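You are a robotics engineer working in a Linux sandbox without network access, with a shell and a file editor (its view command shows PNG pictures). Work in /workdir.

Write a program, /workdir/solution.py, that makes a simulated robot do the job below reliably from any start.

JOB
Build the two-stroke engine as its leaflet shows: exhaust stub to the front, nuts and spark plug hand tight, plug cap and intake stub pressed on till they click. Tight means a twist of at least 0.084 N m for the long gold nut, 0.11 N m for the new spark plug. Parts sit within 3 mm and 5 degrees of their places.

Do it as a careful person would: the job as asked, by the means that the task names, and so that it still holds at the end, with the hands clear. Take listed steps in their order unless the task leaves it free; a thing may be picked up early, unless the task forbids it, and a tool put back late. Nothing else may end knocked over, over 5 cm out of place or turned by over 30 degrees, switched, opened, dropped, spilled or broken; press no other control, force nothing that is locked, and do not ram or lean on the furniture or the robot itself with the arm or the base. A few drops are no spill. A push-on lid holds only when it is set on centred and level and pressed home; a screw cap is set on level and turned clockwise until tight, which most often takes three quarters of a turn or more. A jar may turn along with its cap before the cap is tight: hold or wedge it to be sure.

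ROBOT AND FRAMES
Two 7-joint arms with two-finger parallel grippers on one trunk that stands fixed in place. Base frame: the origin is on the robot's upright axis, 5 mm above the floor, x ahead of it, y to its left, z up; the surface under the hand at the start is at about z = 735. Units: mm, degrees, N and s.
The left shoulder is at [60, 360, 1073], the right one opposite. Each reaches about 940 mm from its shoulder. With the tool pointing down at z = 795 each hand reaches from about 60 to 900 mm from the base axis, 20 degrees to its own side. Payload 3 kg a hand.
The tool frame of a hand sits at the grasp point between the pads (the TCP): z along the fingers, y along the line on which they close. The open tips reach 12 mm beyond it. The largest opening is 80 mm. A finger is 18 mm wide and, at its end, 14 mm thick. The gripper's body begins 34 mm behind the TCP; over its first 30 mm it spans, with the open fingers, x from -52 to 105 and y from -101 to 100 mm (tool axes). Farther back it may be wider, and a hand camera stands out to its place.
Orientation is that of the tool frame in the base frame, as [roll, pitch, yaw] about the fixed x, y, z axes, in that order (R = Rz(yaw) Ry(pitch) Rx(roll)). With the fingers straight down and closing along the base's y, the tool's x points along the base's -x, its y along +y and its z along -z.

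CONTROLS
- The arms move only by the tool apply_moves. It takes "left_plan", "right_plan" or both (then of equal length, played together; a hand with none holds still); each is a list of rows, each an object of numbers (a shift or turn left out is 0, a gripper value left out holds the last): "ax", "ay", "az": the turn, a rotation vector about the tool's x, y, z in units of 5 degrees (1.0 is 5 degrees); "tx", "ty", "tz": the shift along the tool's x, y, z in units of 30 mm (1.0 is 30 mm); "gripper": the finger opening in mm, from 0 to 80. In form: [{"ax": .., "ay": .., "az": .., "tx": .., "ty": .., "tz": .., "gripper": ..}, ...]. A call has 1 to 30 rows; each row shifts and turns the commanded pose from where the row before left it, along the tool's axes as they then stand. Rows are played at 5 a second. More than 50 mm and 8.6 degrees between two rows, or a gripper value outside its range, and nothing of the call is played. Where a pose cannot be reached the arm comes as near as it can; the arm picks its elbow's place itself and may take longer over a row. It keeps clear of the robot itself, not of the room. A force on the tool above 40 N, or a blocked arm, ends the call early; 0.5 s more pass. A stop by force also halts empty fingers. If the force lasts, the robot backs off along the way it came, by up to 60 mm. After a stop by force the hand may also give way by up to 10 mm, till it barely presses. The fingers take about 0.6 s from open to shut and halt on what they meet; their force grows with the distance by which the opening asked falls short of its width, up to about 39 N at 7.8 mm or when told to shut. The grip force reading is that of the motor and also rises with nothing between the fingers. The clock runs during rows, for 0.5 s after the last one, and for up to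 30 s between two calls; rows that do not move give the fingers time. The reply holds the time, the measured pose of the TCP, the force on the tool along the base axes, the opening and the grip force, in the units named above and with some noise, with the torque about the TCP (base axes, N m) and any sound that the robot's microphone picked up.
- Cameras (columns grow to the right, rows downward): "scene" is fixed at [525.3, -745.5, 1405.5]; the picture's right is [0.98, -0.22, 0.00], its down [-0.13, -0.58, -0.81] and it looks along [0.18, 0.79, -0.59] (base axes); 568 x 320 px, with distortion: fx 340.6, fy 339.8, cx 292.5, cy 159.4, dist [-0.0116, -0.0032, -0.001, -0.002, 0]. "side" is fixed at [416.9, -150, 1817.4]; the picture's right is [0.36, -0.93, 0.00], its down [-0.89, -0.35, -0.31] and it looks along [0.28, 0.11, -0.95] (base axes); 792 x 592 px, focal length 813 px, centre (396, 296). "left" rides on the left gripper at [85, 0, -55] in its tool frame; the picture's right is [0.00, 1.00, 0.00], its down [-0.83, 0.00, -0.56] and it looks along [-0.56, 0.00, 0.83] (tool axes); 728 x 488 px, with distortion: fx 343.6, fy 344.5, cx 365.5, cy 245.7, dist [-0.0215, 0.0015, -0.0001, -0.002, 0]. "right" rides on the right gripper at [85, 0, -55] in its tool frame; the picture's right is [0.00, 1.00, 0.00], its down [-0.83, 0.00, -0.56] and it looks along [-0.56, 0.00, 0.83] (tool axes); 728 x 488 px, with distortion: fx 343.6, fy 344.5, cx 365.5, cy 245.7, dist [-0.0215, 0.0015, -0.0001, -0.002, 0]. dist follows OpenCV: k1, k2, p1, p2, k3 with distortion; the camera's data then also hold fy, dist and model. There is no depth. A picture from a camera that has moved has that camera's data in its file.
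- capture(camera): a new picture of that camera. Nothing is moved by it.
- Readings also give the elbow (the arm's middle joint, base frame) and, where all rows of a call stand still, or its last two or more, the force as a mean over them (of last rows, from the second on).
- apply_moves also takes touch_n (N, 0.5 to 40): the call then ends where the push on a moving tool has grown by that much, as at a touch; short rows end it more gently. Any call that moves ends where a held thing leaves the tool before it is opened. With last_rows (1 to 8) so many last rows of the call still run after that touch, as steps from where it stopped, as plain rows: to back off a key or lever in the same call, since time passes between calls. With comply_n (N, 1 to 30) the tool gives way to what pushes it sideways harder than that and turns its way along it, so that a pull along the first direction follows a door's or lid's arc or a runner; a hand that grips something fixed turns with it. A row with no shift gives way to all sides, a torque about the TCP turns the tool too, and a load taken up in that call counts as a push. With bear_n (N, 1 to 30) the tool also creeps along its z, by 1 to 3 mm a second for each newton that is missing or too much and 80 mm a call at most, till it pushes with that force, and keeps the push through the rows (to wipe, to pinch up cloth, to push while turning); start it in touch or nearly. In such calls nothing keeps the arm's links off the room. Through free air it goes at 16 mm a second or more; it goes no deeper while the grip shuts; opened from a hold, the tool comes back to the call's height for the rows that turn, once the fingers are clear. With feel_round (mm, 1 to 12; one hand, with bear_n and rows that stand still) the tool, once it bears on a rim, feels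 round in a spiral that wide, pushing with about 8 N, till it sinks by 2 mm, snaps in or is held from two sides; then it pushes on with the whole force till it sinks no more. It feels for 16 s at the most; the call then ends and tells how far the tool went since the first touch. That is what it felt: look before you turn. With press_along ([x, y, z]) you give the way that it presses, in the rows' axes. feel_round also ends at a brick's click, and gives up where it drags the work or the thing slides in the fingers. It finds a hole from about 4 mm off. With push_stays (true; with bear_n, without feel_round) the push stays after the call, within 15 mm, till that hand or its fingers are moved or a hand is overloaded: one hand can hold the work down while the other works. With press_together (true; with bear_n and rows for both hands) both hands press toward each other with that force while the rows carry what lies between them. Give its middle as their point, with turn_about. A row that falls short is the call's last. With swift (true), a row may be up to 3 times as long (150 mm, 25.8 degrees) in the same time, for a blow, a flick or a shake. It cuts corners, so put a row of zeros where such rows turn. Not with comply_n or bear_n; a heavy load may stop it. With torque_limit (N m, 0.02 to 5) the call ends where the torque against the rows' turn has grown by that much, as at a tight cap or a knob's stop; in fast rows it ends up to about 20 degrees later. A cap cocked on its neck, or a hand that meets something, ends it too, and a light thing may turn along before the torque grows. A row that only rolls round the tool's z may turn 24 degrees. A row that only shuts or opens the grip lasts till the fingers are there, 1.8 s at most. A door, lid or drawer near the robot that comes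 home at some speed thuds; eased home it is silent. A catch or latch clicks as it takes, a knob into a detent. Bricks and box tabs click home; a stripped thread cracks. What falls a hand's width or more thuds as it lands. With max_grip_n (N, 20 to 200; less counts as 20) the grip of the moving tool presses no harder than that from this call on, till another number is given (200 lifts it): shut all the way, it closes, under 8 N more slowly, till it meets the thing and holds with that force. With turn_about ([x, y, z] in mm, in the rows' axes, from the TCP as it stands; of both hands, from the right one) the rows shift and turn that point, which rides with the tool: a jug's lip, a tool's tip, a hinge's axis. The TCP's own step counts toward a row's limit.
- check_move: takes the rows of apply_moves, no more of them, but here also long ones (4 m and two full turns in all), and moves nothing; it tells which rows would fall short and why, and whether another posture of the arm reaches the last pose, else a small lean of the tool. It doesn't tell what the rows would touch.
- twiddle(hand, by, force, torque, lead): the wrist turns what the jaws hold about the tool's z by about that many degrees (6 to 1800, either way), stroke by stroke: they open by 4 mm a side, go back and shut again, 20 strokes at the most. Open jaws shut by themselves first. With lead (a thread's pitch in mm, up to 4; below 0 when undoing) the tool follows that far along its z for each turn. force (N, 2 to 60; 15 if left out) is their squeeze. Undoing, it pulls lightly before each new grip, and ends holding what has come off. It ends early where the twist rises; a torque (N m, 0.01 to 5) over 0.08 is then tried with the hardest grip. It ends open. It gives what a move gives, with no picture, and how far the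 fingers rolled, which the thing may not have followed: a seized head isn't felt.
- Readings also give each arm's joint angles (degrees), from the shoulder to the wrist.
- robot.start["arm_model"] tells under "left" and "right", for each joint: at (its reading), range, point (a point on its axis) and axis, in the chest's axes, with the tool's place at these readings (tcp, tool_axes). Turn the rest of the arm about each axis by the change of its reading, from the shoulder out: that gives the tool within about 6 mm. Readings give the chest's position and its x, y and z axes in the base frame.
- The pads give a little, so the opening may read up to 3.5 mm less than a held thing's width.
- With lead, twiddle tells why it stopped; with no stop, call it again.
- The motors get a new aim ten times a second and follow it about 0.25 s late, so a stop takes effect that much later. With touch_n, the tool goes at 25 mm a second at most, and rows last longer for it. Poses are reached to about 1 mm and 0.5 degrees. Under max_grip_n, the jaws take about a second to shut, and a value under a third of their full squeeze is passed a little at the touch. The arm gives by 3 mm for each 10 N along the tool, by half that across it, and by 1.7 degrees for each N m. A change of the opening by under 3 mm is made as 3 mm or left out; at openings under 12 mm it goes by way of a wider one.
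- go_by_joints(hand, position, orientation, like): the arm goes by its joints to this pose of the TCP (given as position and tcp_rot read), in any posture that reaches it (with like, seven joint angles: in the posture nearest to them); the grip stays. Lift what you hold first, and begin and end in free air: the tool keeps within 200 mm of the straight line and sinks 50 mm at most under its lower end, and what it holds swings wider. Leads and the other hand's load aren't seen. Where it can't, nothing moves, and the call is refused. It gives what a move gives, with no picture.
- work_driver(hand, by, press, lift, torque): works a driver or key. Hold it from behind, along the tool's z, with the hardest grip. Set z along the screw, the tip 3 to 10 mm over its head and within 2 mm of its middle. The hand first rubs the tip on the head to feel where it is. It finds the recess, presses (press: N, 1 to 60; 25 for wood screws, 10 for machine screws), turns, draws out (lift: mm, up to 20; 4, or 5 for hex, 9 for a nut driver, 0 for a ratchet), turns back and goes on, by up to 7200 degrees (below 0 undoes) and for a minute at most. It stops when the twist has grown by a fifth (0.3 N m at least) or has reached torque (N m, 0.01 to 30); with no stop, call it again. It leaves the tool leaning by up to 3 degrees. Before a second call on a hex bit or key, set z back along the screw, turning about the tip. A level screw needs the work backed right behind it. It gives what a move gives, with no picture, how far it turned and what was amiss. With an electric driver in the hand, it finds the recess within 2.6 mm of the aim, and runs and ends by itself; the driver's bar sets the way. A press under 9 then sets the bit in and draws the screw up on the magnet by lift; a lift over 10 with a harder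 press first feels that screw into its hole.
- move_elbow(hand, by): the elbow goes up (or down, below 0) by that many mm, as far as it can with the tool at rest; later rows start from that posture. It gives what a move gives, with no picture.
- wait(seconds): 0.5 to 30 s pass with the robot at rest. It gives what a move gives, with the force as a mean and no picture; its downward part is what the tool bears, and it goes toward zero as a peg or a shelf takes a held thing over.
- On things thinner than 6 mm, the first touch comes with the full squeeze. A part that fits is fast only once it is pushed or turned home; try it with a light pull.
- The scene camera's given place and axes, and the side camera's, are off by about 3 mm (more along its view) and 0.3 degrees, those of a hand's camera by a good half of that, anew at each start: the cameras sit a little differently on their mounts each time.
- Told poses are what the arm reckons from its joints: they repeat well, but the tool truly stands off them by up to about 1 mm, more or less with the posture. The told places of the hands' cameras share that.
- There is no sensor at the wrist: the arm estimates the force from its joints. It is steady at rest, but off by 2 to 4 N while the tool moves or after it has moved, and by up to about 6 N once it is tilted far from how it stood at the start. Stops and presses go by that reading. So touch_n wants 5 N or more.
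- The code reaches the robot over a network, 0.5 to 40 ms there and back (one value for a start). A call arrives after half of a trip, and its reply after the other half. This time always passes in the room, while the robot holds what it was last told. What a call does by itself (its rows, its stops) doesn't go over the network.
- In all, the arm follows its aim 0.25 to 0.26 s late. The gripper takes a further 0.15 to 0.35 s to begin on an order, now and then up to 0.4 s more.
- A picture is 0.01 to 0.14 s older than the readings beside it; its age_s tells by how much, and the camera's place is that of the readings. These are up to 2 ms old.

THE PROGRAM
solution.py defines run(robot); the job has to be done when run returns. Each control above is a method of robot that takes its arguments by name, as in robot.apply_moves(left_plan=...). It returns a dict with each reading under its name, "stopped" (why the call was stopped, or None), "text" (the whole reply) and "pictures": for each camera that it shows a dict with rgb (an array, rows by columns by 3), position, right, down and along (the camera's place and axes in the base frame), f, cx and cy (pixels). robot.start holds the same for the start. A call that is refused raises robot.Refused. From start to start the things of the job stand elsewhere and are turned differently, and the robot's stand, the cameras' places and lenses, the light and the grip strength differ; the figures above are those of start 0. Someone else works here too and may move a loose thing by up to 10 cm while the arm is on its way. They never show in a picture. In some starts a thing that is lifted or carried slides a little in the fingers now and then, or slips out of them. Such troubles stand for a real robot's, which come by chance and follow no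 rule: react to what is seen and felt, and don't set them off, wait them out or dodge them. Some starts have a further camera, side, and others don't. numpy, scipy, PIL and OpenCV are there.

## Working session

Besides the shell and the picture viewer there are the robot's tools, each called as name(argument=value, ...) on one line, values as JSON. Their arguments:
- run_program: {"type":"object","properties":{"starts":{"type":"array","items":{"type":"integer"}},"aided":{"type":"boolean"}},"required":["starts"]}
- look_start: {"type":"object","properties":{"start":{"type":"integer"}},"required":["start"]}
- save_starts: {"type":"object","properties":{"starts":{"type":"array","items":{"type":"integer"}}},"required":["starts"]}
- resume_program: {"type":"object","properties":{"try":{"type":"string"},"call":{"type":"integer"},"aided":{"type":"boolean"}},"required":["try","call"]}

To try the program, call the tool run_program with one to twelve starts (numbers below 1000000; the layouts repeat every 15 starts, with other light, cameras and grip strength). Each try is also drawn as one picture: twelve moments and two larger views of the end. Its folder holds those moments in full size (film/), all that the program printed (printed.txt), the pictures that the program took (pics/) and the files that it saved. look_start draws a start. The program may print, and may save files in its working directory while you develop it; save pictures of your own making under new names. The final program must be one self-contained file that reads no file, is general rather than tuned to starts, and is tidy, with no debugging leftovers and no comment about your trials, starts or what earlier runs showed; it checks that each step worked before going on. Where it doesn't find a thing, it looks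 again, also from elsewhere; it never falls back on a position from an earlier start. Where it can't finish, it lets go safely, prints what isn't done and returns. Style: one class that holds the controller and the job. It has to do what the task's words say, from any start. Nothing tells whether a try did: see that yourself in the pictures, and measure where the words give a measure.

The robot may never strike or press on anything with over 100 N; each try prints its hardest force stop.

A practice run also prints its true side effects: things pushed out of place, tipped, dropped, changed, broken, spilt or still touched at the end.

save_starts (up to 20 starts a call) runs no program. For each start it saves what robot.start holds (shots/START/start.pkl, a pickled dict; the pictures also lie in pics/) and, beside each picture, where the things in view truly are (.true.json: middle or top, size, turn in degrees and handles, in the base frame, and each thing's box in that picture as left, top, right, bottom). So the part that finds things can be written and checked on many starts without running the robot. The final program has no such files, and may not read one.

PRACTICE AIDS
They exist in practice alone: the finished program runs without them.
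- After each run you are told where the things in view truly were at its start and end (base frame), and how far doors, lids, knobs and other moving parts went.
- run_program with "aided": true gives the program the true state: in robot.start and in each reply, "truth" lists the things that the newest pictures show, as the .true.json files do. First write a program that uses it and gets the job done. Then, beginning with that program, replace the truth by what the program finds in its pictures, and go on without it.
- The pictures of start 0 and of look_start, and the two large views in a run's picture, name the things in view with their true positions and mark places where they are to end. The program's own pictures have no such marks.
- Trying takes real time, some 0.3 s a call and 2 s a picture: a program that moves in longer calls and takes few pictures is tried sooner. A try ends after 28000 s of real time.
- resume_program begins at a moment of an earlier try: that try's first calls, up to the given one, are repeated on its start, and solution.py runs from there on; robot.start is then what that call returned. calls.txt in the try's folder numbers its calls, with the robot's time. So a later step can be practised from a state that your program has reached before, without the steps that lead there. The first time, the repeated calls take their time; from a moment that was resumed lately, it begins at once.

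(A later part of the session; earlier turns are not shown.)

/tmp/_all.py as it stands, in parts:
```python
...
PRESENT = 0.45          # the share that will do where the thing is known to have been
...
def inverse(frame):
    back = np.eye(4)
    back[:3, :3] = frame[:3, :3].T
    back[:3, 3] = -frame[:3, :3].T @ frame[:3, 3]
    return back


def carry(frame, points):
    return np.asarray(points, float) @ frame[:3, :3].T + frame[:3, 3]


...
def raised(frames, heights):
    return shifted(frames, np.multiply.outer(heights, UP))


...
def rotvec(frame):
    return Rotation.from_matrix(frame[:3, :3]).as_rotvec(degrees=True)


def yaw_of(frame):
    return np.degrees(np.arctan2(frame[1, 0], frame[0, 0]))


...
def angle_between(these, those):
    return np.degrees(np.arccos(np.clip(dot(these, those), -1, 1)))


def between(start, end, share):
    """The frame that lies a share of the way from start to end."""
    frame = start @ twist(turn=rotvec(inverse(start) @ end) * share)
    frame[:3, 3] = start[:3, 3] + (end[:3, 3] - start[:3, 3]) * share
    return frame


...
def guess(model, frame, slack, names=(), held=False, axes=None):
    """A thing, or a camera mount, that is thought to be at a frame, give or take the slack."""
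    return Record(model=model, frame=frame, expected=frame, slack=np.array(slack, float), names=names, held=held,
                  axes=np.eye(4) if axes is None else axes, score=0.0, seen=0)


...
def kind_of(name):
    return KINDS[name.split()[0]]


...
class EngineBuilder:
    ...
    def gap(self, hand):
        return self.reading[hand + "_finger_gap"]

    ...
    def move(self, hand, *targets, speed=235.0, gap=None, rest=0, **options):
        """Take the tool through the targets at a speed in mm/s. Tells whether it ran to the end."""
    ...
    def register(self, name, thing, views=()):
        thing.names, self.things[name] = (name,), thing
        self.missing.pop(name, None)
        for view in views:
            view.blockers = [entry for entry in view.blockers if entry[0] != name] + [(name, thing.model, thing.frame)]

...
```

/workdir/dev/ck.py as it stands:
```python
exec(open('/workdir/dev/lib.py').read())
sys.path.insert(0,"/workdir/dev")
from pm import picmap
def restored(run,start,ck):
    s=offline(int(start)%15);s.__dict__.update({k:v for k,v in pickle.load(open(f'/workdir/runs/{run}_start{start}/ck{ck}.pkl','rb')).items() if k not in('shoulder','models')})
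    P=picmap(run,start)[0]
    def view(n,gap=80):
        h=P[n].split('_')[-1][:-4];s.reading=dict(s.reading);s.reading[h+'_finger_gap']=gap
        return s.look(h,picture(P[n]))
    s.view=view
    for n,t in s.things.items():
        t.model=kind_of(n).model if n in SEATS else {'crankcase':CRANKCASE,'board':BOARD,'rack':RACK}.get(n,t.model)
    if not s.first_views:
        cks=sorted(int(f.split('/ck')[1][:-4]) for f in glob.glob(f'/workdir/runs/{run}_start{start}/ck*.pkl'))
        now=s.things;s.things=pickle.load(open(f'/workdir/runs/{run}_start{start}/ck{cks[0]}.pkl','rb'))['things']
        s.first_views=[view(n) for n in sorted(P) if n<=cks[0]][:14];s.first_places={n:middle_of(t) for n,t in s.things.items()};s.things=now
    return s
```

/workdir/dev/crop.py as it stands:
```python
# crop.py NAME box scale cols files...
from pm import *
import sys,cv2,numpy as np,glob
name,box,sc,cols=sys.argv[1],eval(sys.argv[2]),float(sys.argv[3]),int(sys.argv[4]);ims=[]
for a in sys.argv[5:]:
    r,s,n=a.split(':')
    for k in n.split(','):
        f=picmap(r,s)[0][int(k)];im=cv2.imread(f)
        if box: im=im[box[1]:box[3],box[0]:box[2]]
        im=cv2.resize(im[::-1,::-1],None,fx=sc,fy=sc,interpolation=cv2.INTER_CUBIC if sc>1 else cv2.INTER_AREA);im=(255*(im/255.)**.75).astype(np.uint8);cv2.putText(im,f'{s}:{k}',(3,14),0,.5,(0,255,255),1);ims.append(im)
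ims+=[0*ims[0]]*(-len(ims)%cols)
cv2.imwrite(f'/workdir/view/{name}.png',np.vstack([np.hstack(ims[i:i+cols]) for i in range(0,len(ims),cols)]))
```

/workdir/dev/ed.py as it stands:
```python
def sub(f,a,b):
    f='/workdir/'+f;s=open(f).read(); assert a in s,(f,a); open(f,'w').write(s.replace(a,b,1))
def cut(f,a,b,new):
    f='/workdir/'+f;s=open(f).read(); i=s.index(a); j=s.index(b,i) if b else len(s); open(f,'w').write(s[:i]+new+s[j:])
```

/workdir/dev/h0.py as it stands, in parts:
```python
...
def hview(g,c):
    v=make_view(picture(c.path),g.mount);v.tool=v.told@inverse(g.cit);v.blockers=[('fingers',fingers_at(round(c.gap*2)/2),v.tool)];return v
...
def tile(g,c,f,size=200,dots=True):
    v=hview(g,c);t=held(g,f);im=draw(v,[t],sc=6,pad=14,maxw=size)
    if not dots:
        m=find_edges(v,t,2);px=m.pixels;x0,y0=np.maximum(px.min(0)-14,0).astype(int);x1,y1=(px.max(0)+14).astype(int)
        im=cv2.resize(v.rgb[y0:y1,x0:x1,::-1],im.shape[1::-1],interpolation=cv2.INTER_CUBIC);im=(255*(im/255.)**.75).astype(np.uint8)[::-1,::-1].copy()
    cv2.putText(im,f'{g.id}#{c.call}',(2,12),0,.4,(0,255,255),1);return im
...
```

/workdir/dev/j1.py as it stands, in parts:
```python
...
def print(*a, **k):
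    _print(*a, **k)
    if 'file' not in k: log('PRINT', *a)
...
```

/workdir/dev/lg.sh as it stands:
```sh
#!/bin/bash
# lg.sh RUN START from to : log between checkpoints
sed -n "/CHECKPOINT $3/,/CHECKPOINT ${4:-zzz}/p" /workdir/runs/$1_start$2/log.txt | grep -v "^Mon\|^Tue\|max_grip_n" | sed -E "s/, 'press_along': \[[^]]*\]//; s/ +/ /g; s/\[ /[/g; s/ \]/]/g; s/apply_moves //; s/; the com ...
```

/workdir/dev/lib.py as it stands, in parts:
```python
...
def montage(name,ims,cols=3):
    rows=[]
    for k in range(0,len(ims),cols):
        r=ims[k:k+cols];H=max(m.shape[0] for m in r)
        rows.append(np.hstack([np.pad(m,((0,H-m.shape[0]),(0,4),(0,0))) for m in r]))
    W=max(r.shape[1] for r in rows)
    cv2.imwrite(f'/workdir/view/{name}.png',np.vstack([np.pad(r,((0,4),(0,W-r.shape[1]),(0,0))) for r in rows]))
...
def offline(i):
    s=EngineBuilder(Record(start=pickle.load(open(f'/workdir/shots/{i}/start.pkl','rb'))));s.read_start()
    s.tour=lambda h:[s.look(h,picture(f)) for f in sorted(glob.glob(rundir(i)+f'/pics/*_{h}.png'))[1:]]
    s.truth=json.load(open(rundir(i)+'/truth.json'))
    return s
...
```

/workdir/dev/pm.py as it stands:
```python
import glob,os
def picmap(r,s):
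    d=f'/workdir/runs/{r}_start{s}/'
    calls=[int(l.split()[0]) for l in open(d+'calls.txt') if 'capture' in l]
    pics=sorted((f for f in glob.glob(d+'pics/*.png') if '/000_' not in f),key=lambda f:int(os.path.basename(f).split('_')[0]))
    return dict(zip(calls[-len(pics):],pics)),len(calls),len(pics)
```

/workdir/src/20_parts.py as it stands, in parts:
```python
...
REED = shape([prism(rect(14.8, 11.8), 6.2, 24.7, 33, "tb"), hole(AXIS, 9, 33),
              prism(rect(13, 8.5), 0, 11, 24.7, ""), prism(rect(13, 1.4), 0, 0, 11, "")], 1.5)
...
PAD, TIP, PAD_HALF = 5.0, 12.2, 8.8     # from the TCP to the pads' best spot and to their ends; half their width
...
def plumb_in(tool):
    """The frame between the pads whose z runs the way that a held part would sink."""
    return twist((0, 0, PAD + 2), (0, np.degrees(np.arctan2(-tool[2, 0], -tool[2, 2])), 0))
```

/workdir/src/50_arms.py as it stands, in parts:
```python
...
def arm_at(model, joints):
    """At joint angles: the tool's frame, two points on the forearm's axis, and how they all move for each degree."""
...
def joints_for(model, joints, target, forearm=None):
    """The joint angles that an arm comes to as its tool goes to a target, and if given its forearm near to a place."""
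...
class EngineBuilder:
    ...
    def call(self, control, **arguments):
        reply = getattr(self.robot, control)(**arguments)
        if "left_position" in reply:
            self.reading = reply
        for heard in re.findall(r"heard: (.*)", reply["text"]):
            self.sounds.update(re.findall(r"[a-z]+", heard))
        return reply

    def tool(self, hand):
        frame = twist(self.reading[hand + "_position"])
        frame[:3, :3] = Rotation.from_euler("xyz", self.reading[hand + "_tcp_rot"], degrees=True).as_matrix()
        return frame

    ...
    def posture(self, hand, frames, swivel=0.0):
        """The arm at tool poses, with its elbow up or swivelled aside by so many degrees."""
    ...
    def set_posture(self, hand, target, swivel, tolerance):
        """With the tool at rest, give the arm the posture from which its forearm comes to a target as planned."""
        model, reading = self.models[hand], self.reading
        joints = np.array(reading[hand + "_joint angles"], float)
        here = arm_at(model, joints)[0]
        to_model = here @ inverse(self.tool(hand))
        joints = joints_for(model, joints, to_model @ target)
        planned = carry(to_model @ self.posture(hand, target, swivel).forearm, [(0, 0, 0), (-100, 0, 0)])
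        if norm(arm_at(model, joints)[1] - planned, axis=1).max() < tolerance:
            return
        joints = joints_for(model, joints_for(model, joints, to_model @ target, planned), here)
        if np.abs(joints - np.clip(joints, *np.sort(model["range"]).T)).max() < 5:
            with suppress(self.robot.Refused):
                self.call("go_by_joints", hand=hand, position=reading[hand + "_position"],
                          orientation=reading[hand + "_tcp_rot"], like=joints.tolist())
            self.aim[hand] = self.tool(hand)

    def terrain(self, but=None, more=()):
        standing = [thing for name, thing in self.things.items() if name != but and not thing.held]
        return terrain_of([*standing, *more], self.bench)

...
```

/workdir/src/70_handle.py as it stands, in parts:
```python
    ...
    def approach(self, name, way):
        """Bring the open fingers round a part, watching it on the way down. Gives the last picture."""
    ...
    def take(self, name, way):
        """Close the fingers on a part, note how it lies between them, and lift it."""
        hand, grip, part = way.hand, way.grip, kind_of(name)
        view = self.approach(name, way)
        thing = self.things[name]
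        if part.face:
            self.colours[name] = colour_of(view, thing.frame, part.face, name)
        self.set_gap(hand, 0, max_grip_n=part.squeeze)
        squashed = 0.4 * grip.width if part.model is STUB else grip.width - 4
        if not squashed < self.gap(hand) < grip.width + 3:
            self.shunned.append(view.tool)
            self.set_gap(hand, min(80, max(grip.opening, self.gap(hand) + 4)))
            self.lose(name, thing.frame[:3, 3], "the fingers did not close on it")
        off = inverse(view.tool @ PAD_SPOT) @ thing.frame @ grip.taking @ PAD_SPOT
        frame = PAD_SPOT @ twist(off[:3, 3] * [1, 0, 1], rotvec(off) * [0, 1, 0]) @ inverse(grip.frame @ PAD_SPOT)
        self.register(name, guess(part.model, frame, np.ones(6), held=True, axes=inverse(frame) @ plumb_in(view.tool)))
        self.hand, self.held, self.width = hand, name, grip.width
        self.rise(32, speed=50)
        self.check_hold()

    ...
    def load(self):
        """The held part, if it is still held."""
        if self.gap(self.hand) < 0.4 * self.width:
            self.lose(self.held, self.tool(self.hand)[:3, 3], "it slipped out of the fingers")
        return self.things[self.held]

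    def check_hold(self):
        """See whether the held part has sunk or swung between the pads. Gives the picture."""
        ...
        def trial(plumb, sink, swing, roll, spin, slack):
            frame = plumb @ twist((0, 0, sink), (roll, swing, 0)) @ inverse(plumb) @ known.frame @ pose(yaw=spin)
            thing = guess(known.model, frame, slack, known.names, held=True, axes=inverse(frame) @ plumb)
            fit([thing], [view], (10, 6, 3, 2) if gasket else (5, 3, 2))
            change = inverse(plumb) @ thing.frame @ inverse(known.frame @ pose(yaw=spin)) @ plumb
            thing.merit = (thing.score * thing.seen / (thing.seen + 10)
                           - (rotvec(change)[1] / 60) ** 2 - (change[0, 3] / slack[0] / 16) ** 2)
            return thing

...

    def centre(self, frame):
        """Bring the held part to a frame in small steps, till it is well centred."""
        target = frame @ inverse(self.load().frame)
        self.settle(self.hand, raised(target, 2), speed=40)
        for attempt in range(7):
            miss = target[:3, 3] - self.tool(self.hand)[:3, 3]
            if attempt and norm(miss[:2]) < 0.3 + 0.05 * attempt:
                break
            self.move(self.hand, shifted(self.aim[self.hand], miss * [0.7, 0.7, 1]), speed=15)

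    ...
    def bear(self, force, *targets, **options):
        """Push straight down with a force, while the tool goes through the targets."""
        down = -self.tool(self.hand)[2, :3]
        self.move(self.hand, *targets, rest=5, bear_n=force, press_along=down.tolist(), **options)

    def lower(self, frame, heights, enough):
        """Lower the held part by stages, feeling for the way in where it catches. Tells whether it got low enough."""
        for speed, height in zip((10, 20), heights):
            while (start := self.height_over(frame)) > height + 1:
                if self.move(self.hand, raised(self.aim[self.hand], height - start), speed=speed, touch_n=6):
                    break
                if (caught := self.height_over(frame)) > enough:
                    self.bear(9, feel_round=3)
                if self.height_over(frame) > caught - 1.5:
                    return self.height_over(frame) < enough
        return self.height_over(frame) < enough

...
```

```bash
cd /workdir && cat dev/holds.py; dev/lg.sh 031 16 copper head; dev/lg.sh 031 6 green barrel; dev/lg.sh 031 14 plug cap; sed -n '/PLAN reed/,/PLAN dowel/p' runs/031_start0/log.txt | head -12 | cut -c1-200; cd dev; python3 crop.py a "(235,210,495,440)" .85 6 031:0:71,76,83 031:16:255 031:6:155 031:13:651
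```

```text
# builds /tmp/holds.pkl: grasps with prior frame and the hold pictures
exec(open('/workdir/dev/ck.py').read())
num=lambda t:[float(x) for x in re.findall(r'-?\d+\.?\d*',t)]
G=[]
for d in sorted(glob.glob('/workdir/runs/02[3-9]_start*')+glob.glob('/workdir/runs/03*_start*')):
    run,st=re.findall(r'(\d+)_start(\d+)',d)[0]
    cks=sorted(glob.glob(d+'/ck*.pkl'))
    if not cks or not os.path.exists(d+'/log.txt') or 'survey' not in open(d+'/log.txt').read(): continue
    K=pickle.load(open(cks[0],'rb'));mounts=K['mounts'];P=picmap(run,st)[0];g=None
    for l in open(d+'/log.txt'):
        if m:=re.match(r'PLAN (.*) (left|right) ',l): name,hand=m[1],m[2];cr='CRAMPED' in l;g=None
        elif l.startswith(' at'): at=num(l);g='new'
        elif l.startswith(' hold') and g:
            v=num(l);k=int(v[0]);f=DOWN@twist(v[1:4],v[4:7])
            if g=='new':
                prior=f
                if 'LOOSE' in l:
                    if cr or at[4]>5: g=None;continue
                    tool=make_view(picture(P[max(c for c in P if c<k)]),None).told@inverse(K['camera_in_tool'][hand])
                    prior=inverse(tool)@pose(*at[:4]);prior[1,3]-=0 if name=='barrel' else carry(prior,kind_of(name).model.middle)[1]
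                g=Record(id=f'{run}:{st}',name=name,hand=hand,prior=prior,mount=mounts[hand],cit=K['camera_in_tool'][hand],checks=[]);G.append(g)
            g.checks.append(Record(call=k,path=P[k],gap=v[-1],old=f,loose='LOOSE' in l,score=v[7]))
pickle.dump(G,open('/tmp/holds.pkl','wb'));print(len(G),sum(len(g.checks) for g in G))
for g in G:
    f=g.prior
    for c in g.checks:
        if c.loose and c.score>0.74:
            d=c.old@inverse(f);print(g.id,c.call,g.name,(carry(d,(0,0,7))-(0,0,7)).round(1),rotvec(d).round(0),c.score)
        f=c.old
CHECKPOINT copper call 240 clock 423.8
PLAN copper left c0 det0 tilt 0 grip 0 w64 yaw -166 turn 53 span 462 open 76 0s
 at [596.9 417.04 763.6] yaw -76.05 tilt 0.01 score 0.89 n 939 
 hold #252 [-0.63 -0.13 -8.81] r[0.08 -0.02 -89.86] 0.85/283 firm 63.0
 #254 left {} p[515.8, 154.5, 887.9] F[1.4, 0.1, -1.3] gap 53.9/0.1 heard: thud | row 19: the held thing left the tool
 hold #255 [-0.62 -0.17 -8.8] r[0.08 -0.03 -89.98] 0.17/258 firm 53.9
 LOSE #257 copper [659.6 97.5 969.8] [([659.0, 97.0, 841.0], -80.0, 0), ([518.0, 154.0, 749.0], -75.0, 0)]
PRINT The copper head gasket: it slipped out of the fingers.
 ring #258 False [4.89 4.92 4.94] [4.39 3.77 2.88] 
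 ring #264 False [5.24 5.29 5.33] [4.39 3.77 2.88] 
 ring #264 False [5.19 5.24 5.26] [4.39 3.77 2.88] 
 LOSE #264 copper [658.42 97.41 903.04] [([659.0, 97.0, 841.0], -80.0, 0), ([518.0, 154.0, 749.0], -75.0, 0)]
CHECKPOINT search call 264 clock 461.1
 spot #273 copper [518.22 153.86 747.77] yaw 105.05 tilt 0.01 score 0.93 n 939
 TRUE [([659.0, 97.0, 841.0], -80.0, 0), ([518.0, 154.0, 749.0], -75.0, 0)]
PLAN copper right c2 det0 tilt 0 grip 0 w64 yaw -165 turn -78 span 610 open 76 0s
 #277 joints right [48. 39. 0. 94. -0. 47. 33.] [-1. -0. 0. -0. -0. 0. 0.]
 #283 right {touch_n: 5} p[518.5, 154.1, 760.1] F[1.1, -1.4, 0.9] gap 75.6/0.1 row 5: TOUCH
 at [518.43 153.93 747.77] yaw -74.94 tilt 0.03 score 0.93 n 939 
 hold #289 [0.01 0.25 -12.53] r[0.05 0.05 -90.13] 0.89/283 firm 63.0
 hold #293 [-0.01 0.2 -12.57] r[0.02 0.15 -90.13] 0.82/283 firm 63.0
 hold #298 [-0.01 0.22 -12.6] r[0.04 0.19 -90.1] 0.83/283 firm 63.0
 line_up ([-0.12 0.71 154.67] r[0. 0. 0.07], drop 5.7)
 lower True 38.0 [-0.07 0.07 5.19] r[-0.1 -0.26 -0.02]
 ring #304 True [4.89 4.31 3.54] [4.71 4.06 3.24] 
CHECKPOINT head call 304 clock 515.3
CHECKPOINT green call 138 clock 217.0
PLAN green left c0 det0 tilt 0 grip 0 w64 yaw -171 turn 45 span 467 open 76 0s
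 at [598.39 446.89 760.43] yaw -80.79 tilt 0.03 score 0.89 n 957 
 hold #152 [-0.56 -0.09 -9.89] r[-0.02 0.13 -89.85] 0.83/289 firm 62.9
 #154 left {} p[454.8, 157.8, 871.1] F[1.3, 1.2, -1.0] gap 54.2/0.0 row 19: the held thing left the tool
 hold #155 [-0.55 -3.55 -9.89] r[-0.01 0.13 -89.86] 0.09/263 firm 54.2
 LOSE #157 green [627.3 150.5 967.7] [([458.0, 165.0, 745.0], -74.0, 0), ([707.0, 464.0, 761.0], -81.0, 0)]
PRINT The green base gasket: it slipped out of the fingers.
 ring #158 False [5.05 5.07 5.05] [3. 3.71 3.17] 
 ring #165 False [4.99 5.01 4.99] [3. 3.71 3.17] 
 ring #165 False [5.37 5.4 5.39] [3. 3.71 3.17] 
 LOSE #165 green [627.71 146.88 835.99] [([458.0, 165.0, 745.0], -74.0, 0), ([707.0, 464.0, 761.0], -81.0, 0)]
CHECKPOINT search call 165 clock 258.1
 spot #174 green [458.04 164.96 745.25] yaw -73.95 tilt 0.01 score 0.91 n 908
 TRUE [([458.0, 165.0, 745.0], -74.0, 0), ([707.0, 464.0, 761.0], -81.0, 0)]
PLAN green right c2 det0 tilt 0 grip 0 w64 yaw -164 turn -82 span 581 open 76 0s
 #178 joints right [53. 36. -0. 102. -0. 42. 37.] [-0. -0. 0. -0. -1. -0. 0.]
 at [458.57 164.74 744.81] yaw -73.98 tilt 0.02 score 0.93 n 957 
 hold #189 [-0.52 0.46 -12.69] r[0.05 0.15 -89.91] 0.90/289 LOOSE 62.9
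 hold #193 [-0.52 0.47 -12.7] r[0.02 0.14 -89.91] 0.85/289 firm 62.9
 hold #203 [-0.52 0.47 -12.71] r[-0. 0.13 -89.92] 0.84/289 firm 62.9
 line_up ([0.11 0.77 90.6] r[0. 0. -0.01], drop 69.8)
 lower True 101.0 [-0.42 0.4 70.3] r[-0.08 0.08 -0.26]
 ring #209 True [4.27 4.87 4.49] [3.59 4.27 3.82] 
CHECKPOINT barrel call 209 clock 314.0
CHECKPOINT plug call 621 clock 1583.2
PLAN plug right c0 det0 tilt 12 grip 12 w11.2 yaw -152 turn -33 span 574 open 27 0s
 at [717.73 -129.79 749.11] yaw 30.09 tilt 0.03 score 0.68 n 803 
 hold #635 [-8.48 -0.14 -45.68] r[-0.04 11.76 0.04] 0.73/236 firm 11.0
 #637 right {} p[631.8, -91.3, 838.0] F[0.2, -1.0, 0.9] gap 0.0/21.1 row 6: the held thing left the tool
 LOSE #637 plug [631.8 -91.3 838.] [([746.0, -65.0, 766.0], 174.0, 90)]
PRINT The spark plug: it slipped out of the fingers.
CHECKPOINT search call 637 clock 1611.6
 spot #652 plug [743.28 -96.78 768.13] yaw 14.61 tilt 90.00 score 0.81 n 578
 TRUE [([746.0, -65.0, 766.0], 174.0, 90)]
PLAN plug right c19 det2 tilt 8 grip 91 w65 yaw 178 turn -72 span 642 open 75 CRAMPED swivel -2 15s
 at [743.03 -96.72 767.63] yaw -147.77 tilt 89.99 score 0.69 n 1135 turn err -3.3
 hold #665 [-1.78 -32.26 -5.74] r[-75.79 -61.93 -66.2] 0.75/299 firm 64.8
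 hold #670 [-1.74 -32.16 -5.76] r[-75.72 -62.02 -66.12] 0.73/299 firm 64.8
 hold #675 [-1.85 -32.3 -5.77] r[-75.86 -61.94 -66.27] 0.69/300 firm 64.8
 line_up ([-120. -160. 10.4] r[26.76 -87.08 26.76], drop 0.0)
 #676 right {touch_n: 6} p[412.4, 280.1, 759.7] F[1.0, 0.2, 0.9] gap 64.8/30.5 row 3: TOUCH
 lower True 8.0 [0.68 0.33 0.09] r[-0.37 -0.16 -0.27]
PLAN plug right c13 det0 tilt 36 grip 54 w11.2 yaw -45 turn 7 span 707 open 27 0s
 at [435.04 257.06 753.38] yaw 134.47 tilt 89.99 score 0.78 n 854 turn err -2.8
 hold #692 [-32.75 -0.24 -29.52] r[-0.26 54.03 0.12] 0.74/220 firm 10.4
 #695 joints right [45. 30. -2. 97. 85. 22. -101.] [-2. -0. 2. 0. -1. -0. 0.]
 hold #697 [-28.9 -0.6 -32.5] r[-1.83 47.28 -1.85] 0.59/212 LOOSE 10.3
 #699 joints right [44. 32. 1. 107. 4. -7. -3.] [0. 0. -0. 0. 1. -0. -1.]
 hold #701 [-30.31 -0.02 -31.68] r[-0.75 49.96 -1.1] 0.66/231 LOOSE 10.3
 hold #707 [-30.32 -0.11 -31.7] r[-0.78 49.95 -1.1] 0.53/188 firm 10.3
 line_up ([-0.93 0.07 175.49] r[-0. -0. 119.9], drop 0.0)
 #709 right {touch_n: 6} p[611.0, 166.4, 962.6] F[-1.3, -5.2, 3.7] gap 10.4/30.9 row 2: the force on the tool passed its limit at 62 N (the readings are from after the stop)
 lower True 4.5 [-1.37 -0.35 0.81] r[-0.11 -0.05 0.14]
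 guide #713 h 1.0 [-0.95 0.82 176.52] r[0.54 0.44 -1.49] 0.73/266
 #715 joints right [46. 30. -4. 108. -12. -7. 13.] [1. -0. 0. 0. 5. -0. -4.]
 #717 joints right [-25. -33. -0. 134. 0. 79. -10.] [1. 0. -1. -0. -1. 0. 0.]
 guide #721 h -0.2 [-0.08 0.55 175.27] r[-0.14 0.21 -2.13] 0.84/266
 #724 twiddle left {by: 1800, lead: 1.25, torque: 0.14} p[615.6, 170.4, 960.8] F[-0.1, -0.1, -0.4] gap 19.0/0.1 fingers rolled: 1120.0 | strokes: 7
 #725 twiddle left {by: 1147.7647243152105, lead: 1.25, torque: 0.14} p[615.9, 170.1, 958.8] F[-0.6, 0.3, -0.7] gap 19.0/0.1 fingers rolled: 312.0 | strokes: 5 | stopped: the twist at the wrist rose to the torq
 #726 twiddle left {by: 90, lead: 1.25, torque: 0.2} p[616.9, 170.7, 959.0] F[-1.3, -0.6, -0.9] gap 19.1/0.1 fingers rolled: 90.0 | strokes: 2
 guide #728 h -6.3 [-0.24 -0.01 169.22] r[0.56 -0.27 6.15] 0.75/239
CHECKPOINT cap call 728 clock 1898.5
PLAN reed left c16 det1 tilt 31 grip 28 w50 yaw -131 turn 102 span 717 open 65 CRAMPED swivel -11 19s
  #55 joints right [-25. -34.  -0. 136.   0.  78. -10.] [ 0.  0. -0. -0. -0. -0.  0.]
  #58 joints left [12. 65. 11. 49. 23. 65. 59.] [-0. -0.  1.  0. -0. -0.  0.]
 at [804.08  37.81 735.46] yaw 120.24 tilt 0.02 score 0.92 n 680 turn err 0.1
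  #68 apply_moves left {'max_grip_n': 200} p[803.2, 42.4, 770.6] F[0.6, -1.8, -0.2] gap 48.3/39.6 
 hold #71 [ 14.46  -0.58 -33.32] r[-16.04 -25.49  62.98] 0.38/174 firm 48.3
  #74 joints left [40. 34. -0. 97.  2. 78.  4.] [-1.  0.  1. -0. -0.  0.  0.]
 hold #76 [ 14.46  -0.51 -33.33] r[-16.12 -25.45  63.3 ] 0.40/174 firm 48.3
 hold #83 [ 14.45  -0.51 -33.33] r[-16.18 -25.42  63.56] 0.40/174 firm 48.3
 line_up ('[  20. -185.    0.] r[ -0.    -0.   111.02]', 'drop 0.0')
  #84 apply_moves left {'touch_n': 6} p[494.8, -7.3, 773.1] F[0.4, -0.5, 0.6] gap 48.3/38.5 stopped in row 4 (left hand): TOUCH
 lower True 8.0 [ 0.09 -0.04  1.43] r[-0.15 -0.08  0.47]
```

View /workdir/view/a.png

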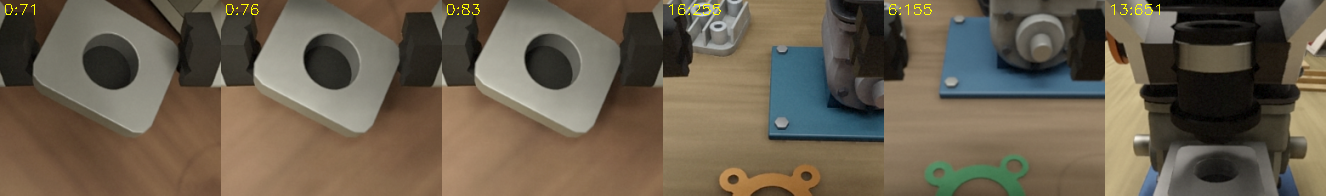

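```bash
cd /workdir && export OMP_NUM_THREADS=1 && cat > /tmp/e.py <<'E'
exec(open('/workdir/dev/ed.py').read())
f='src/70_handle.py'
sub(f,'''        if self.gap(self.hand) < 0.4 * self.width:''','''        if "left the tool" in self.reading["text"]:
            self.move(self.hand, rest=10)
        if self.gap(self.hand) < 0.4 * self.width:''')
cut(f,'''            thing.merit = (thing.score''','''    def centre(''','''            pinched = (np.abs(carry(thing.frame, known.model.points)[:, ::2]) < (PAD_HALF + 3, TIP)).all(1).any()
            thing.merit = (pinched * thing.score * thing.seen / (thing.seen + 10)
                           - min(0.1, (rotvec(change)[1] / 60) ** 2) - (change[0, 3] / slack[0] / 16) ** 2)
            return thing

        shares = np.linspace(0, 1, 1 + round(angle_between(now[:3, 2], before[:3, 2]) / 25))
        plumbs, rolls = [between(now, before, share) for share in shares], (0, -7, 7) if gasket else (0,)
        spins = (0, 20, 40) if part.lead else range(-45, 46, 15) if part.model is REED else (0,)
        best = trial(now, 0, 0, 0, 0, [0.02, 1, 0.02, 0.05, 0.05, 0.2])
        for enough, sinks, swings, aside in ((0.7, range(-8 if gasket else -2, 11, 2), range(-10, 11, 5), 0.1),
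                                             (0.55, range(-9, 25, 3), range(-48, 49, 8), 1.0)):
            if best.merit < enough:
                slid = max((trial(*start, [max(aside, 0.5 * gasket), 0.5, 1, 0.5, 2, 1])
                            for start in product(plumbs, sinks, swings, rolls, spins)), key=lambda thing: thing.merit)
                best = slid if slid.merit > best.merit + 0.12 else best
        self.register(self.held, best)
        return view

''')
E
python3 /tmp/e.py; python3 dev/holds.py | head -1; cat dev/h1.py; cat dev/h2.py | head -30
```

```text
685 1729
# all trials for true and perturbed priors
exec(open('/workdir/dev/h0.py').read())
from multiprocessing import Pool
def feats(t,v):
    m=find_edges(v,t,2)
    if not m: return np.zeros(4)
    miss,w,_,_=edge_terms(m,0.8);cl=np.clip(2-np.abs(miss)/.8,0,1);tr=w*(1+(miss/.8)**2)**2
    return np.array([len(cl),cl.sum(),(cl*tr).sum(),w.sum()])
def job(a):
    gi,ci,seed=a;g=G[gi];c=g.checks[ci];view=hview(g,c);plumb=plumb_of(view);part=kind_of(g.name);rng=np.random.default_rng(gi*100+ci*7+seed)
    def trial(f,sink,swing,spin,slack,reaches):
        frame=plumb@twist((0,0,sink),(0,swing,0))@inverse(plumb)@f@pose(yaw=spin)
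        t=guess(part.model,frame,slack,(g.name,),True,inverse(frame)@plumb);fit([t],[view],reaches);return Record(frame=t.frame,f=feats(t,view),start=(sink,swing,spin))
    FIRM=[0.02,1,0.02,0.05,0.05,0.2]
    truth=trial(g.prior,0,0,0,FIRM,(5,3,2)).frame
    d=(rng.uniform(.7,8),np.clip(rng.normal(0,5),-12,12)) if seed else (0,0)
    prior=plumb@inverse(twist((0,0,d[0]),(0,d[1],0)))@inverse(plumb)@truth
    t0=time.time()
    T=[trial(prior,0,0,0,FIRM,(4,2))]+[trial(prior,*ch,0,[0.1,.5,1,.5,2,.5],(5,3,2)) for ch in product((0,2,4,6,8,-2),(0,-5,5,-10,10))]
    return Record(gi=gi,ci=ci,name=g.name.split()[0],id=f'{g.id}#{c.call}',d=d,truth=truth,prior=prior,plumb=plumb,T=T,dt=time.time()-t0)
J=[];seen={}
for gi,g in enumerate(G):
    for ci,c in enumerate(g.checks):
        if f'{g.id}#{c.call}' in('027:2#159','028:0#100','028:0#324','028:0#477','028:11#132','028:11#631','028:3#303'): break
        if ci<3: J+=[(gi,ci,0),(gi,ci,1)]
with Pool(2) as p: R=p.map(job,J,8)
pickle.dump(R,open('/tmp/trials.pkl','wb'));print(len(R),np.mean([r.dt for r in R]))
exec(open('/workdir/dev/lib.py').read())
R=pickle.load(open('/tmp/trials.pkl','rb'))
for r in R:
    for t in r.T:
        d=inverse(r.plumb)@t.frame@inverse(r.prior)@r.plumb;t.sink,t.swing,t.side=d[2,3],rotvec(d)[1],d[0,3]
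        e=inverse(r.truth)@t.frame;t.lat,t.ver,t.ang=norm(e[:2,3]),abs(e[2,3]),tilt_of(e)
def ev(label,key,margin,verbose=False):
    out={}
    for r in R:
        b=max(r.T[1:],key=lambda t:key(t,r));b=b if key(b,r)>key(r.T[0],r)+margin else r.T[0]
        bad=b.lat>2 or b.ver>2 or b.ang>7;meh=b.lat>.8 or b.ver>1 or b.ang>3.5
        o=out.setdefault(bool(r.d[0]),[]);o.append((bad,meh))
        if verbose and (bad or (meh and not r.d[0])): print('  ',r.id,r.name,np.round(r.d,1),f'got {b.sink:.1f} {b.swing:.1f} err {b.lat:.1f} {b.ver:.1f} {b.ang:.1f} key {key(b,r):.2f} firm {key(r.T[0],r):.2f}')
    print(label,{k:(len(v),np.sum(v,0).tolist()) for k,v in out.items()})
```

```bash
cd /workdir && export OMP_NUM_THREADS=1 && python3 - <<'E'
exec(open('/workdir/dev/ed.py').read())
sub('src/70_handle.py','known.model.points)[:, ::2]) < (PAD_HALF + 3, TIP))','known.model.skin)[:, ::2]) < (PAD_HALF + 3, TIP + 1))')
E
cat > dev/h3.py <<'E'
exec(open('/workdir/dev/h0.py').read())
from multiprocessing import Pool
s=offline(0)
def job(g):
    out=[];s.held=g.name;s.load=lambda:s.things[g.name]
    v=hview(g,g.checks[0]);s.register(g.name,guess(kind_of(g.name).model,g.prior,np.ones(6),held=True,axes=inverse(g.prior)@plumb_in(v.tool)))
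    for c in g.checks:
        s.look=lambda h:hview(g,c);t0=time.time();b=s.load().frame;s.check_hold();t=s.load()
        if t.slack[0]==1 or t.merit<.55:
            d=t.frame@inverse(b);out.append((f'{g.id}#{c.call} {g.name} {"WIDE" if t.slack[0]==1 else "kept"} {t.merit:.2f} was {c.score} {(carry(d,(0,0,7))-(0,0,7)).round(0)} {rotvec(d).round(0)} {time.time()-t0:.0f}s',tile(g,c,t.frame,150)))
    return out
with Pool(2) as p: R=sum(p.map(job,[g for g in G if min(c.score for c in g.checks)<.7],2),[])
for r in R:
    if 'WIDE' in r[0]: print(r[0])
print([' '.join(r[0].split()[:2]) for r in R if 'kept' in r[0]])
montage('a',[r[1] for r in R if 'WIDE' in r[0]],9)
E
time python3 dev/h3.py
```

```text
028:12#97 dowel 1 WIDE 0.71 was 0.71 [-2. -0.  2.] [-0.  5.  0.] 2s
029:1#72 stub WIDE 0.31 was 0.61 [-0. -0. -2.] [ -0. -40.  -0.] 2s
029:13#351 dowel 1 WIDE 0.69 was 0.63 [-4. -0. -1.] [ 0.  1. -0.] 1s
029:2#356 dowel 2 WIDE 0.69 was 0.67 [-1.  0.  1.] [-0.  4.  0.] 2s
029:5#68 cap WIDE 0.37 was 0.58 [-3.  0. -8.] [-0. -1.  0.] 2s
030:0#301 plug WIDE 0.27 was 0.57 [-0.  0. -3.] [-0. 11.  0.] 7s
030:0#559 cap WIDE 0.21 was 0.48 [-1. -1. -7.] [1. 4. 0.] 2s
030:1#389 green WIDE 0.13 was 0.53 [ -2.   2. -10.] [-7. 15.  2.] 9s
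030:1#721 cap WIDE 0.79 was 0.58 [-0.  1. 16.] [-2.  1.  1.] 1s
030:11#219 plug WIDE 0.62 was 0.42 [-2. -1. -2.] [-12. -23. -25.] 33s
030:11#805 head WIDE 0.72 was 0.19 [-3. -0.  0.] [ -0. -48.   0.] 3s
030:11#814 head WIDE 0.61 was 0.51 [-3.  0. -4.] [ 0. 40. -0.] 3s
030:14#262 nut 1 WIDE 0.35 was 0.62 [2. 0. 1.] [-19.  27. -35.] 5s
030:3#587 head WIDE 0.80 was 0.24 [ 0.  0. -2.] [-0. 16. -0.] 3s
030:3#596 head WIDE 0.84 was 0.4 [-2. -0.  0.] [0. 0. 0.] 3s
030:5#300 plug WIDE 0.36 was 0.61 [ -2.   0. -10.] [ -5.   5. -19.] 7s
030:5#638 barrel WIDE 0.75 was 0.31 [ 0.  0. -3.] [ 0. 24.  1.] 3s
030:6#280 plug WIDE 0.55 was 0.44 [-0.  2. -0.] [36.  1. 19.] 6s
030:6#428 green WIDE 0.34 was 0.08 [ 4. -1.  4.] [ 2. -0. -2.] 9s
030:7#327 green WIDE 0.24 was 0.53 [-3.  0. -8.] [ 7. 40. -1.] 8s
030:7#817 head WIDE 0.89 was 0.73 [-2. -0. -0.] [ 0. -5.  0.] 3s
030:7#837 head WIDE 0.48 was 0.23 [ 3. -0. -4.] [ 0. 49. -0.] 5s
030:7#864 head WIDE 0.81 was 0.28 [0. 0. 2.] [  0. -16.  -0.] 3s
030:7#1041 head WIDE 0.63 was 0.08 [ 1. -0. -3.] [ 0. 49. -0.] 3s
030:7#1046 head WIDE 0.79 was 0.27 [ 4.  0. -3.] [ -0. -36.   0.] 2s
031:0#71 reed WIDE 0.54 was 0.38 [ 1.  0. -1.] [-3.  5.  1.] 11s
031:14#707 plug WIDE 0.53 was 0.53 [-1. -0.  1.] [1. 2. 0.] 7s
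031:4#650 cap WIDE 0.72 was 0.52 [-0. -0. 18.] [ 1.  0. -0.] 1s
031:4#673 cap WIDE 0.78 was 0.21 [-1.  0. -7.] [ 1. 10. -2.] 2s
031:6#155 green WIDE 0.39 was 0.09 [-0. -1. 18.] [-6. 47. -2.] 9s
['028:0#159 dowel', '028:0#163 dowel', '028:0#360 washer', '028:11#136 dowel', '028:11#141 dowel', '028:11#580 washer', '028:11#941 stub', '028:14#420 washer', '028:3#398 washer', '028:3#846 stub', '028:7#751 stub', '028:7#755 stub', '029:13#478 dowel', '029:14#76 dowel', '029:2#71 dowel', '029:3#57 dowel', '029:6#61 nut', '029:6#242 cap', '029:7#68 washer', '029:7#224 reed', '029:7#394 washer', '029:8#68 washer', '029:8#500 nut', '029:9#71 dowel', '029:9#274 reed', '030:0#185 nut', '030:0#427 washer', '030:1#240 nut', '030:1#589 washer', '030:11#128 washer', '030:11#177 nut', '030:13#154 nut', '030:13#270 copper', '030:13#313 copper', '030:14#181 nut', '030:14#489 washer', '030:14#495 washer', '030:3#233 green', '030:3#271 green', '030:4#523 stub', '030:6#179 nut', '030:6#284 plug', '030:6#292 plug', '030:6#432 green', '030:6#435 green', '030:6#492 stub', '030:6#496 stub', '030:6#514 stub', '030:6#518 stub', '030:6#522 stub', '030:6#550 stub', '030:7#105 washer', '030:8#108 washer', '030:8#251 plug', '030:8#421 washer', '030:8#430 washer', '030:9#176 nut', '030:9#332 green', '030:9#473 stub', '031:0#76 reed', '031:0#83 reed', '031:0#105 dowel', '031:0#114 dowel', '031:0#170 dowel', '031:0#179 dowel', '031:0#210 dowel', '031:1#174 dowel', '031:11#107 dowel', '031:11#116 dowel', '031:11#373 washer', '031:11#382 washer', '031:11#412 washer', '031:11#652 plug', '031:11#817 stub', '031:12#100 dowel', '031:12#137 dowel', '031:12#771 stub', '031:12#774 stub', '031:13#651 stub', '031:13#657 stub', '031:14#330 washer', '031:14#335 washer', '031:14#415 washer', '031:14#422 washer', '031:14#697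 plug', '031:14#836 stub', '031:16#255 copper', '031:16#393 washer', '031:4#810 stub', '031:42#745 stub', '031:42#754 stub', '031:6#110 dowel', '031:6#114 dowel', '031:6#696 stub']
real	5m29.614s
user	10m43.882s
sys	0m1.642s
```

View /workdir/view/a.png

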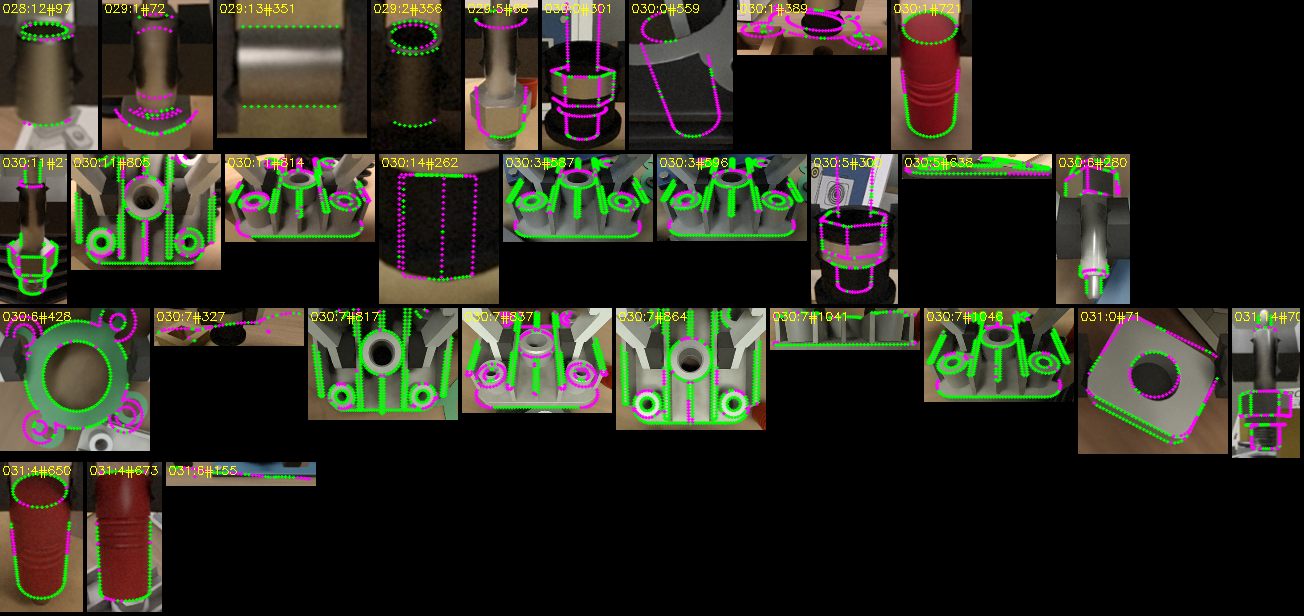

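```bash
cd /workdir && export OMP_NUM_THREADS=1 && cat > /tmp/e.py <<'E'
exec(open('/workdir/dev/ed.py').read())
f='src/70_handle.py'
sub(f,'slid.merit > best.merit + 0.12 else','slid.merit > max(PRESENT, best.merit + 0.12) else')
sub(f,'''        for speed, height in zip((10, 20), heights):''','''        for speed, height in zip((10, max(8, 20 * self.aim[self.hand][2, 2] ** 2)), heights):''')
sub(f,'''                    self.bear(9, feel_round=3)
''','''                    self.bear(9, feel_round=3)
                if norm((self.tool(self.hand) @ self.load().frame - frame)[:2, 3]) > 6:
                    return False
''')
cut('src/50_arms.py','        joints = np.array(reading[hand + "_joint angles"], float)','    def terrain(','''        start = np.array(reading[hand + "_joint angles"], float)
        here = arm_at(model, start)[0]
        to_model = here @ inverse(self.tool(hand))
        joints = joints_for(model, start, to_model @ target)
        planned = carry(to_model @ self.posture(hand, target, swivel).forearm, [(0, 0, 0), (-100, 0, 0)])
        if norm(arm_at(model, joints)[1] - planned, axis=1).max() < tolerance:
            return
        joints = joints_for(model, joints_for(model, joints, to_model @ target, planned), here)
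        if np.abs(joints - np.clip(joints, *np.sort(model["range"]).T)).max() > 5:
            return
        for stage in np.linspace(start, joints, 2 + int(np.abs(joints - start).max() / 18))[1:]:
            with suppress(self.robot.Refused):      # short stages keep the tool from swinging out
                if self.call("go_by_joints", hand=hand, like=joints_for(model, stage, here).tolist(),
                             position=reading[hand + "_position"], orientation=reading[hand + "_tcp_rot"])["stopped"]:
                    break
        self.aim[hand] = self.tool(hand)

''')
sub('src/80_job.py','''        self.approach(name, way)
        self.hand = way.hand''','''        way.tool = inverse(way.like) @ raised(way.like @ way.tool, 3.5)
        self.approach(name, way)
        self.hand = way.hand''')
E
python3 /tmp/e.py; cat dev/p3.py; cat dev/p2.py | head -30; ls shots/10/pics
```

```text
src=open('/workdir/dev/p2.py').read();exec(src[:src.index('class F')])
import inspect
for a in sys.argv[1:]:
    i,n=a.split(':');i=int(i);n=n.replace('_',' ')
    s=offline(i);s.things,s.mounts,s.bench=pickle.load(open(f'/workdir/dev/world{i}.pkl','rb'));s.cur=n
    if n not in s.things: s.register(n,guess(DOWEL,pose(568,37,s.bench+5.3,113)@twist(turn=(90,0,0))@pose(z=-7.5),[1]*6))
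    print([(o,carry(inverse(t.frame),carry(s.things[n].frame,[(0,0,0),(0,0,15)])).round().tolist()) for o,t in s.things.items() if norm(t.frame[:3,3]-s.things[n].frame[:3,3])<180])
    for o in SEATS:
        if o!=n: s.things.pop(o,None)
    t=time.time();code=inspect.getsource(EngineBuilder.cramped_ways).replace('if way.cost < sum(ROOM_VALUES.values())','');import textwrap;exec(textwrap.dedent(code))
    W=sorted(cramped_ways(s,n,s.things[n].frame,s.terrain(n)),key=lambda w:w.cost);print(a,'%.0fs'%(time.time()-t))
    for w in W[:3]: print('   ',desc(s,w))
exec(open('/workdir/dev/lib.py').read())
def desc(s,w):
    f=w.like@w.tool;a=s.posture(w.hand,f,w.swivel);T=s.terrain(s.cur)
    m=[max([m for m in range(14) if s.overlaps(T,w.hand,f,[w.grip.opening],(1,m,m),w.swivel)[k]<0.01],default=-1) for k in (1,2)]
    d=inverse(w.grip.frame)@w.grip.taking
    return f'{w.hand[0].upper()} c{w.cost:.0f} tilt{180-tilt_of(f):.0f} m{m} turn{a.turn:.0f} swivel{w.swivel:.0f} q5={a.roll:.0f} bend{a.bend:.0f} span{a.span:.0f} w{w.grip.width} open{w.grip.opening:.0f} roll{np.degrees(f[2,1]):.0f} bite{bite_of(carry(inverse(w.tool),w.grip.zone)):.1f}'
class F(EngineBuilder):
    def take(s,n,w):
        s.cur=n;s.w=w
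        if w.cost>6: s.out+=f'\n    {n} {desc(s,w)} {time.time()-s.t0:.0f}s'
    def put(s,g):
        b=s.best_setting(s.terrain(s.cur),s.w.hand,g,s.w.grip.frame,s.w.grip.width)
        s.things[s.cur].frame=b.frame
        if not g.base: s.out+=f' {s.cur}->bench tilt {tilt_of(b.frame):.0f}'
        return True
    def confirm(s,n): return 0
    def work_in(s,n): pass
    def screw_down(s,n):
        s.things[n].frame=raised(s.things[n].frame,-6)
        if not s.plan(n,s.things[n].frame,grips=kind_of(n).grips[:1]): s.out+=f' [{n} NO SCREW]'
    def persist(s,step,n,tries=1):
        try: step(n)
        except Setback as e: s.out+=f'\n    [{n} {e}]';s.things[n].frame=s.seat_of(n).frames[0]
for i in map(int,sys.argv[1:]):
    s=offline(i);s.__class__=F;s.things,s.mounts,s.bench=pickle.load(open(f'/workdir/dev/world{i}.pkl','rb'));s.t0=time.time();s.out=f'{i}:'
    if 'dowel 2' not in s.things: s.register('dowel 2',guess(DOWEL,pose(568,37,s.bench+5.3,113)@twist(turn=(90,0,0))@pose(z=-7.5),[1]*6))
    s.clear_the_engine()
    for n in SEATS: s.install(n)
    print(s.out,f'| {time.time()-s.t0:.0f}s',flush=True)
000_left.json
000_left.png
000_left.true.json
000_right.json
000_right.png
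000_right.true.json
000_scene.json
000_scene.png
000_scene.true.json
000_side.json
000_side.png
000_side.true.json
```

```bash
cd /workdir && export OMP_NUM_THREADS=1 && python3 dev/p3.py 10:dowel_2; cat > dev/g6.py <<'E'
exec(open('/workdir/dev/lib.py').read())
s=offline(10);s.things,s.mounts,s.bench=pickle.load(open(f'/workdir/dev/world10.pkl','rb'))
print({n:(t.frame[:3,3].round().tolist(),round(yaw_of(t.frame))) for n,t in s.things.items() if n[:3] not in('nut','was')},s.shoulder)
H=s.terrain()(0)-s.bench;im=cv2.applyColorMap(np.uint8(255*np.sqrt(np.clip(H/280,0,1))),cv2.COLORMAP_TURBO)[350:1000,600:1350][::-1,::-1]
side=cv2.imread('shots/10/pics/000_side.png')
montage('a',[cv2.resize(im,None,fx=.8,fy=.8),side],2)
E
python3 dev/g6.py; for s in 10 25 40 55; do python3 - <<E
import json,pickle,numpy as np
try:
    T=json.load(open('/workdir/shots/$s/pics/000_scene.true.json'));T=T if isinstance(T,list) else T.get('things',T)
    print($s,[(t['name'][:8],t.get('centre')) for t in T if 'dowel' in t['name'] or 'crank' in t['name'] or 'barrel' in t['name']])
except Exception as e: print($s,e)
E
done
```

```text
[('crankcase', [[28.0, 144.0, -0.0], [28.0, 144.0, 15.0]]), ('leaflet', [[77.0, -42.0, 60.0], [77.0, -29.0, 67.0]]), ('reed', [[0.0, -62.0, 0.0], [0.0, -62.0, 15.0]]), ('dowel 1', [[63.0, -29.0, -0.0], [63.0, -29.0, 15.0]]), ('dowel 2', [[0.0, 0.0, 0.0], [0.0, 0.0, 15.0]])]
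10:dowel_2 5s
    L c55 tilt47 m[-1, 0] turn102 swivel-1 q5=55 bend47 span717 w10.5 open31 roll-21 bite0.5
    L c56 tilt35 m[13, 0] turn-98 swivel-48 q5=67 bend24 span697 w10.5 open53 roll12 bite0.5
    R c73 tilt51 m[-1, -1] turn-52 swivel54 q5=71 bend11 span721 w10.5 open65 roll-5 bite0.6
{'crankcase': ([704.0, 35.0, 746.0], -78), 'leaflet': ([906.0, 128.0, 753.0], -78), 'board': ([819.0, -248.0, 747.0], -83), 'rack': ([635.0, 356.0, 746.0], -82), 'green': ([580.0, 348.0, 762.0], -82), 'copper': ([689.0, 363.0, 762.0], -82), 'plug': ([842.0, -270.0, 753.0], -83), 'cap': ([903.0, -309.0, 761.0], -83), 'stub': ([903.0, -237.0, 755.0], -83), 'barrel': ([560.0, 186.0, 747.0], -44), 'head': ([716.0, 216.0, 746.0], 122), 'reed': ([868.0, -22.0, 746.0], -165), 'dowel 1': ([789.0, 66.0, 746.0], 0), 'dowel 2': ([851.0, 38.0, 746.0], 0)} {'left': array([  60.1,  360.1, 1072.9]), 'right': array([  60.1, -359.9, 1072.9])}
10 [('finned c', [553.0, 180.0, 777.0]), ('hollow d', [788.0, 66.0, 754.0]), ('hollow d', [851.0, 38.0, 754.0])]
25 [('finned c', [553.0, 180.0, 769.0]), ('hollow d', [788.0, 66.0, 746.0]), ('hollow d', [851.0, 38.0, 746.0])]
40 [('finned c', [553.0, 180.0, 775.0]), ('hollow d', [788.0, 66.0, 751.0]), ('hollow d', [851.0, 38.0, 751.0])]
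55 [('finned c', [553.0, 180.0, 772.0]), ('hollow d', [788.0, 66.0, 749.0]), ('hollow d', [851.0, 38.0, 749.0])]
```

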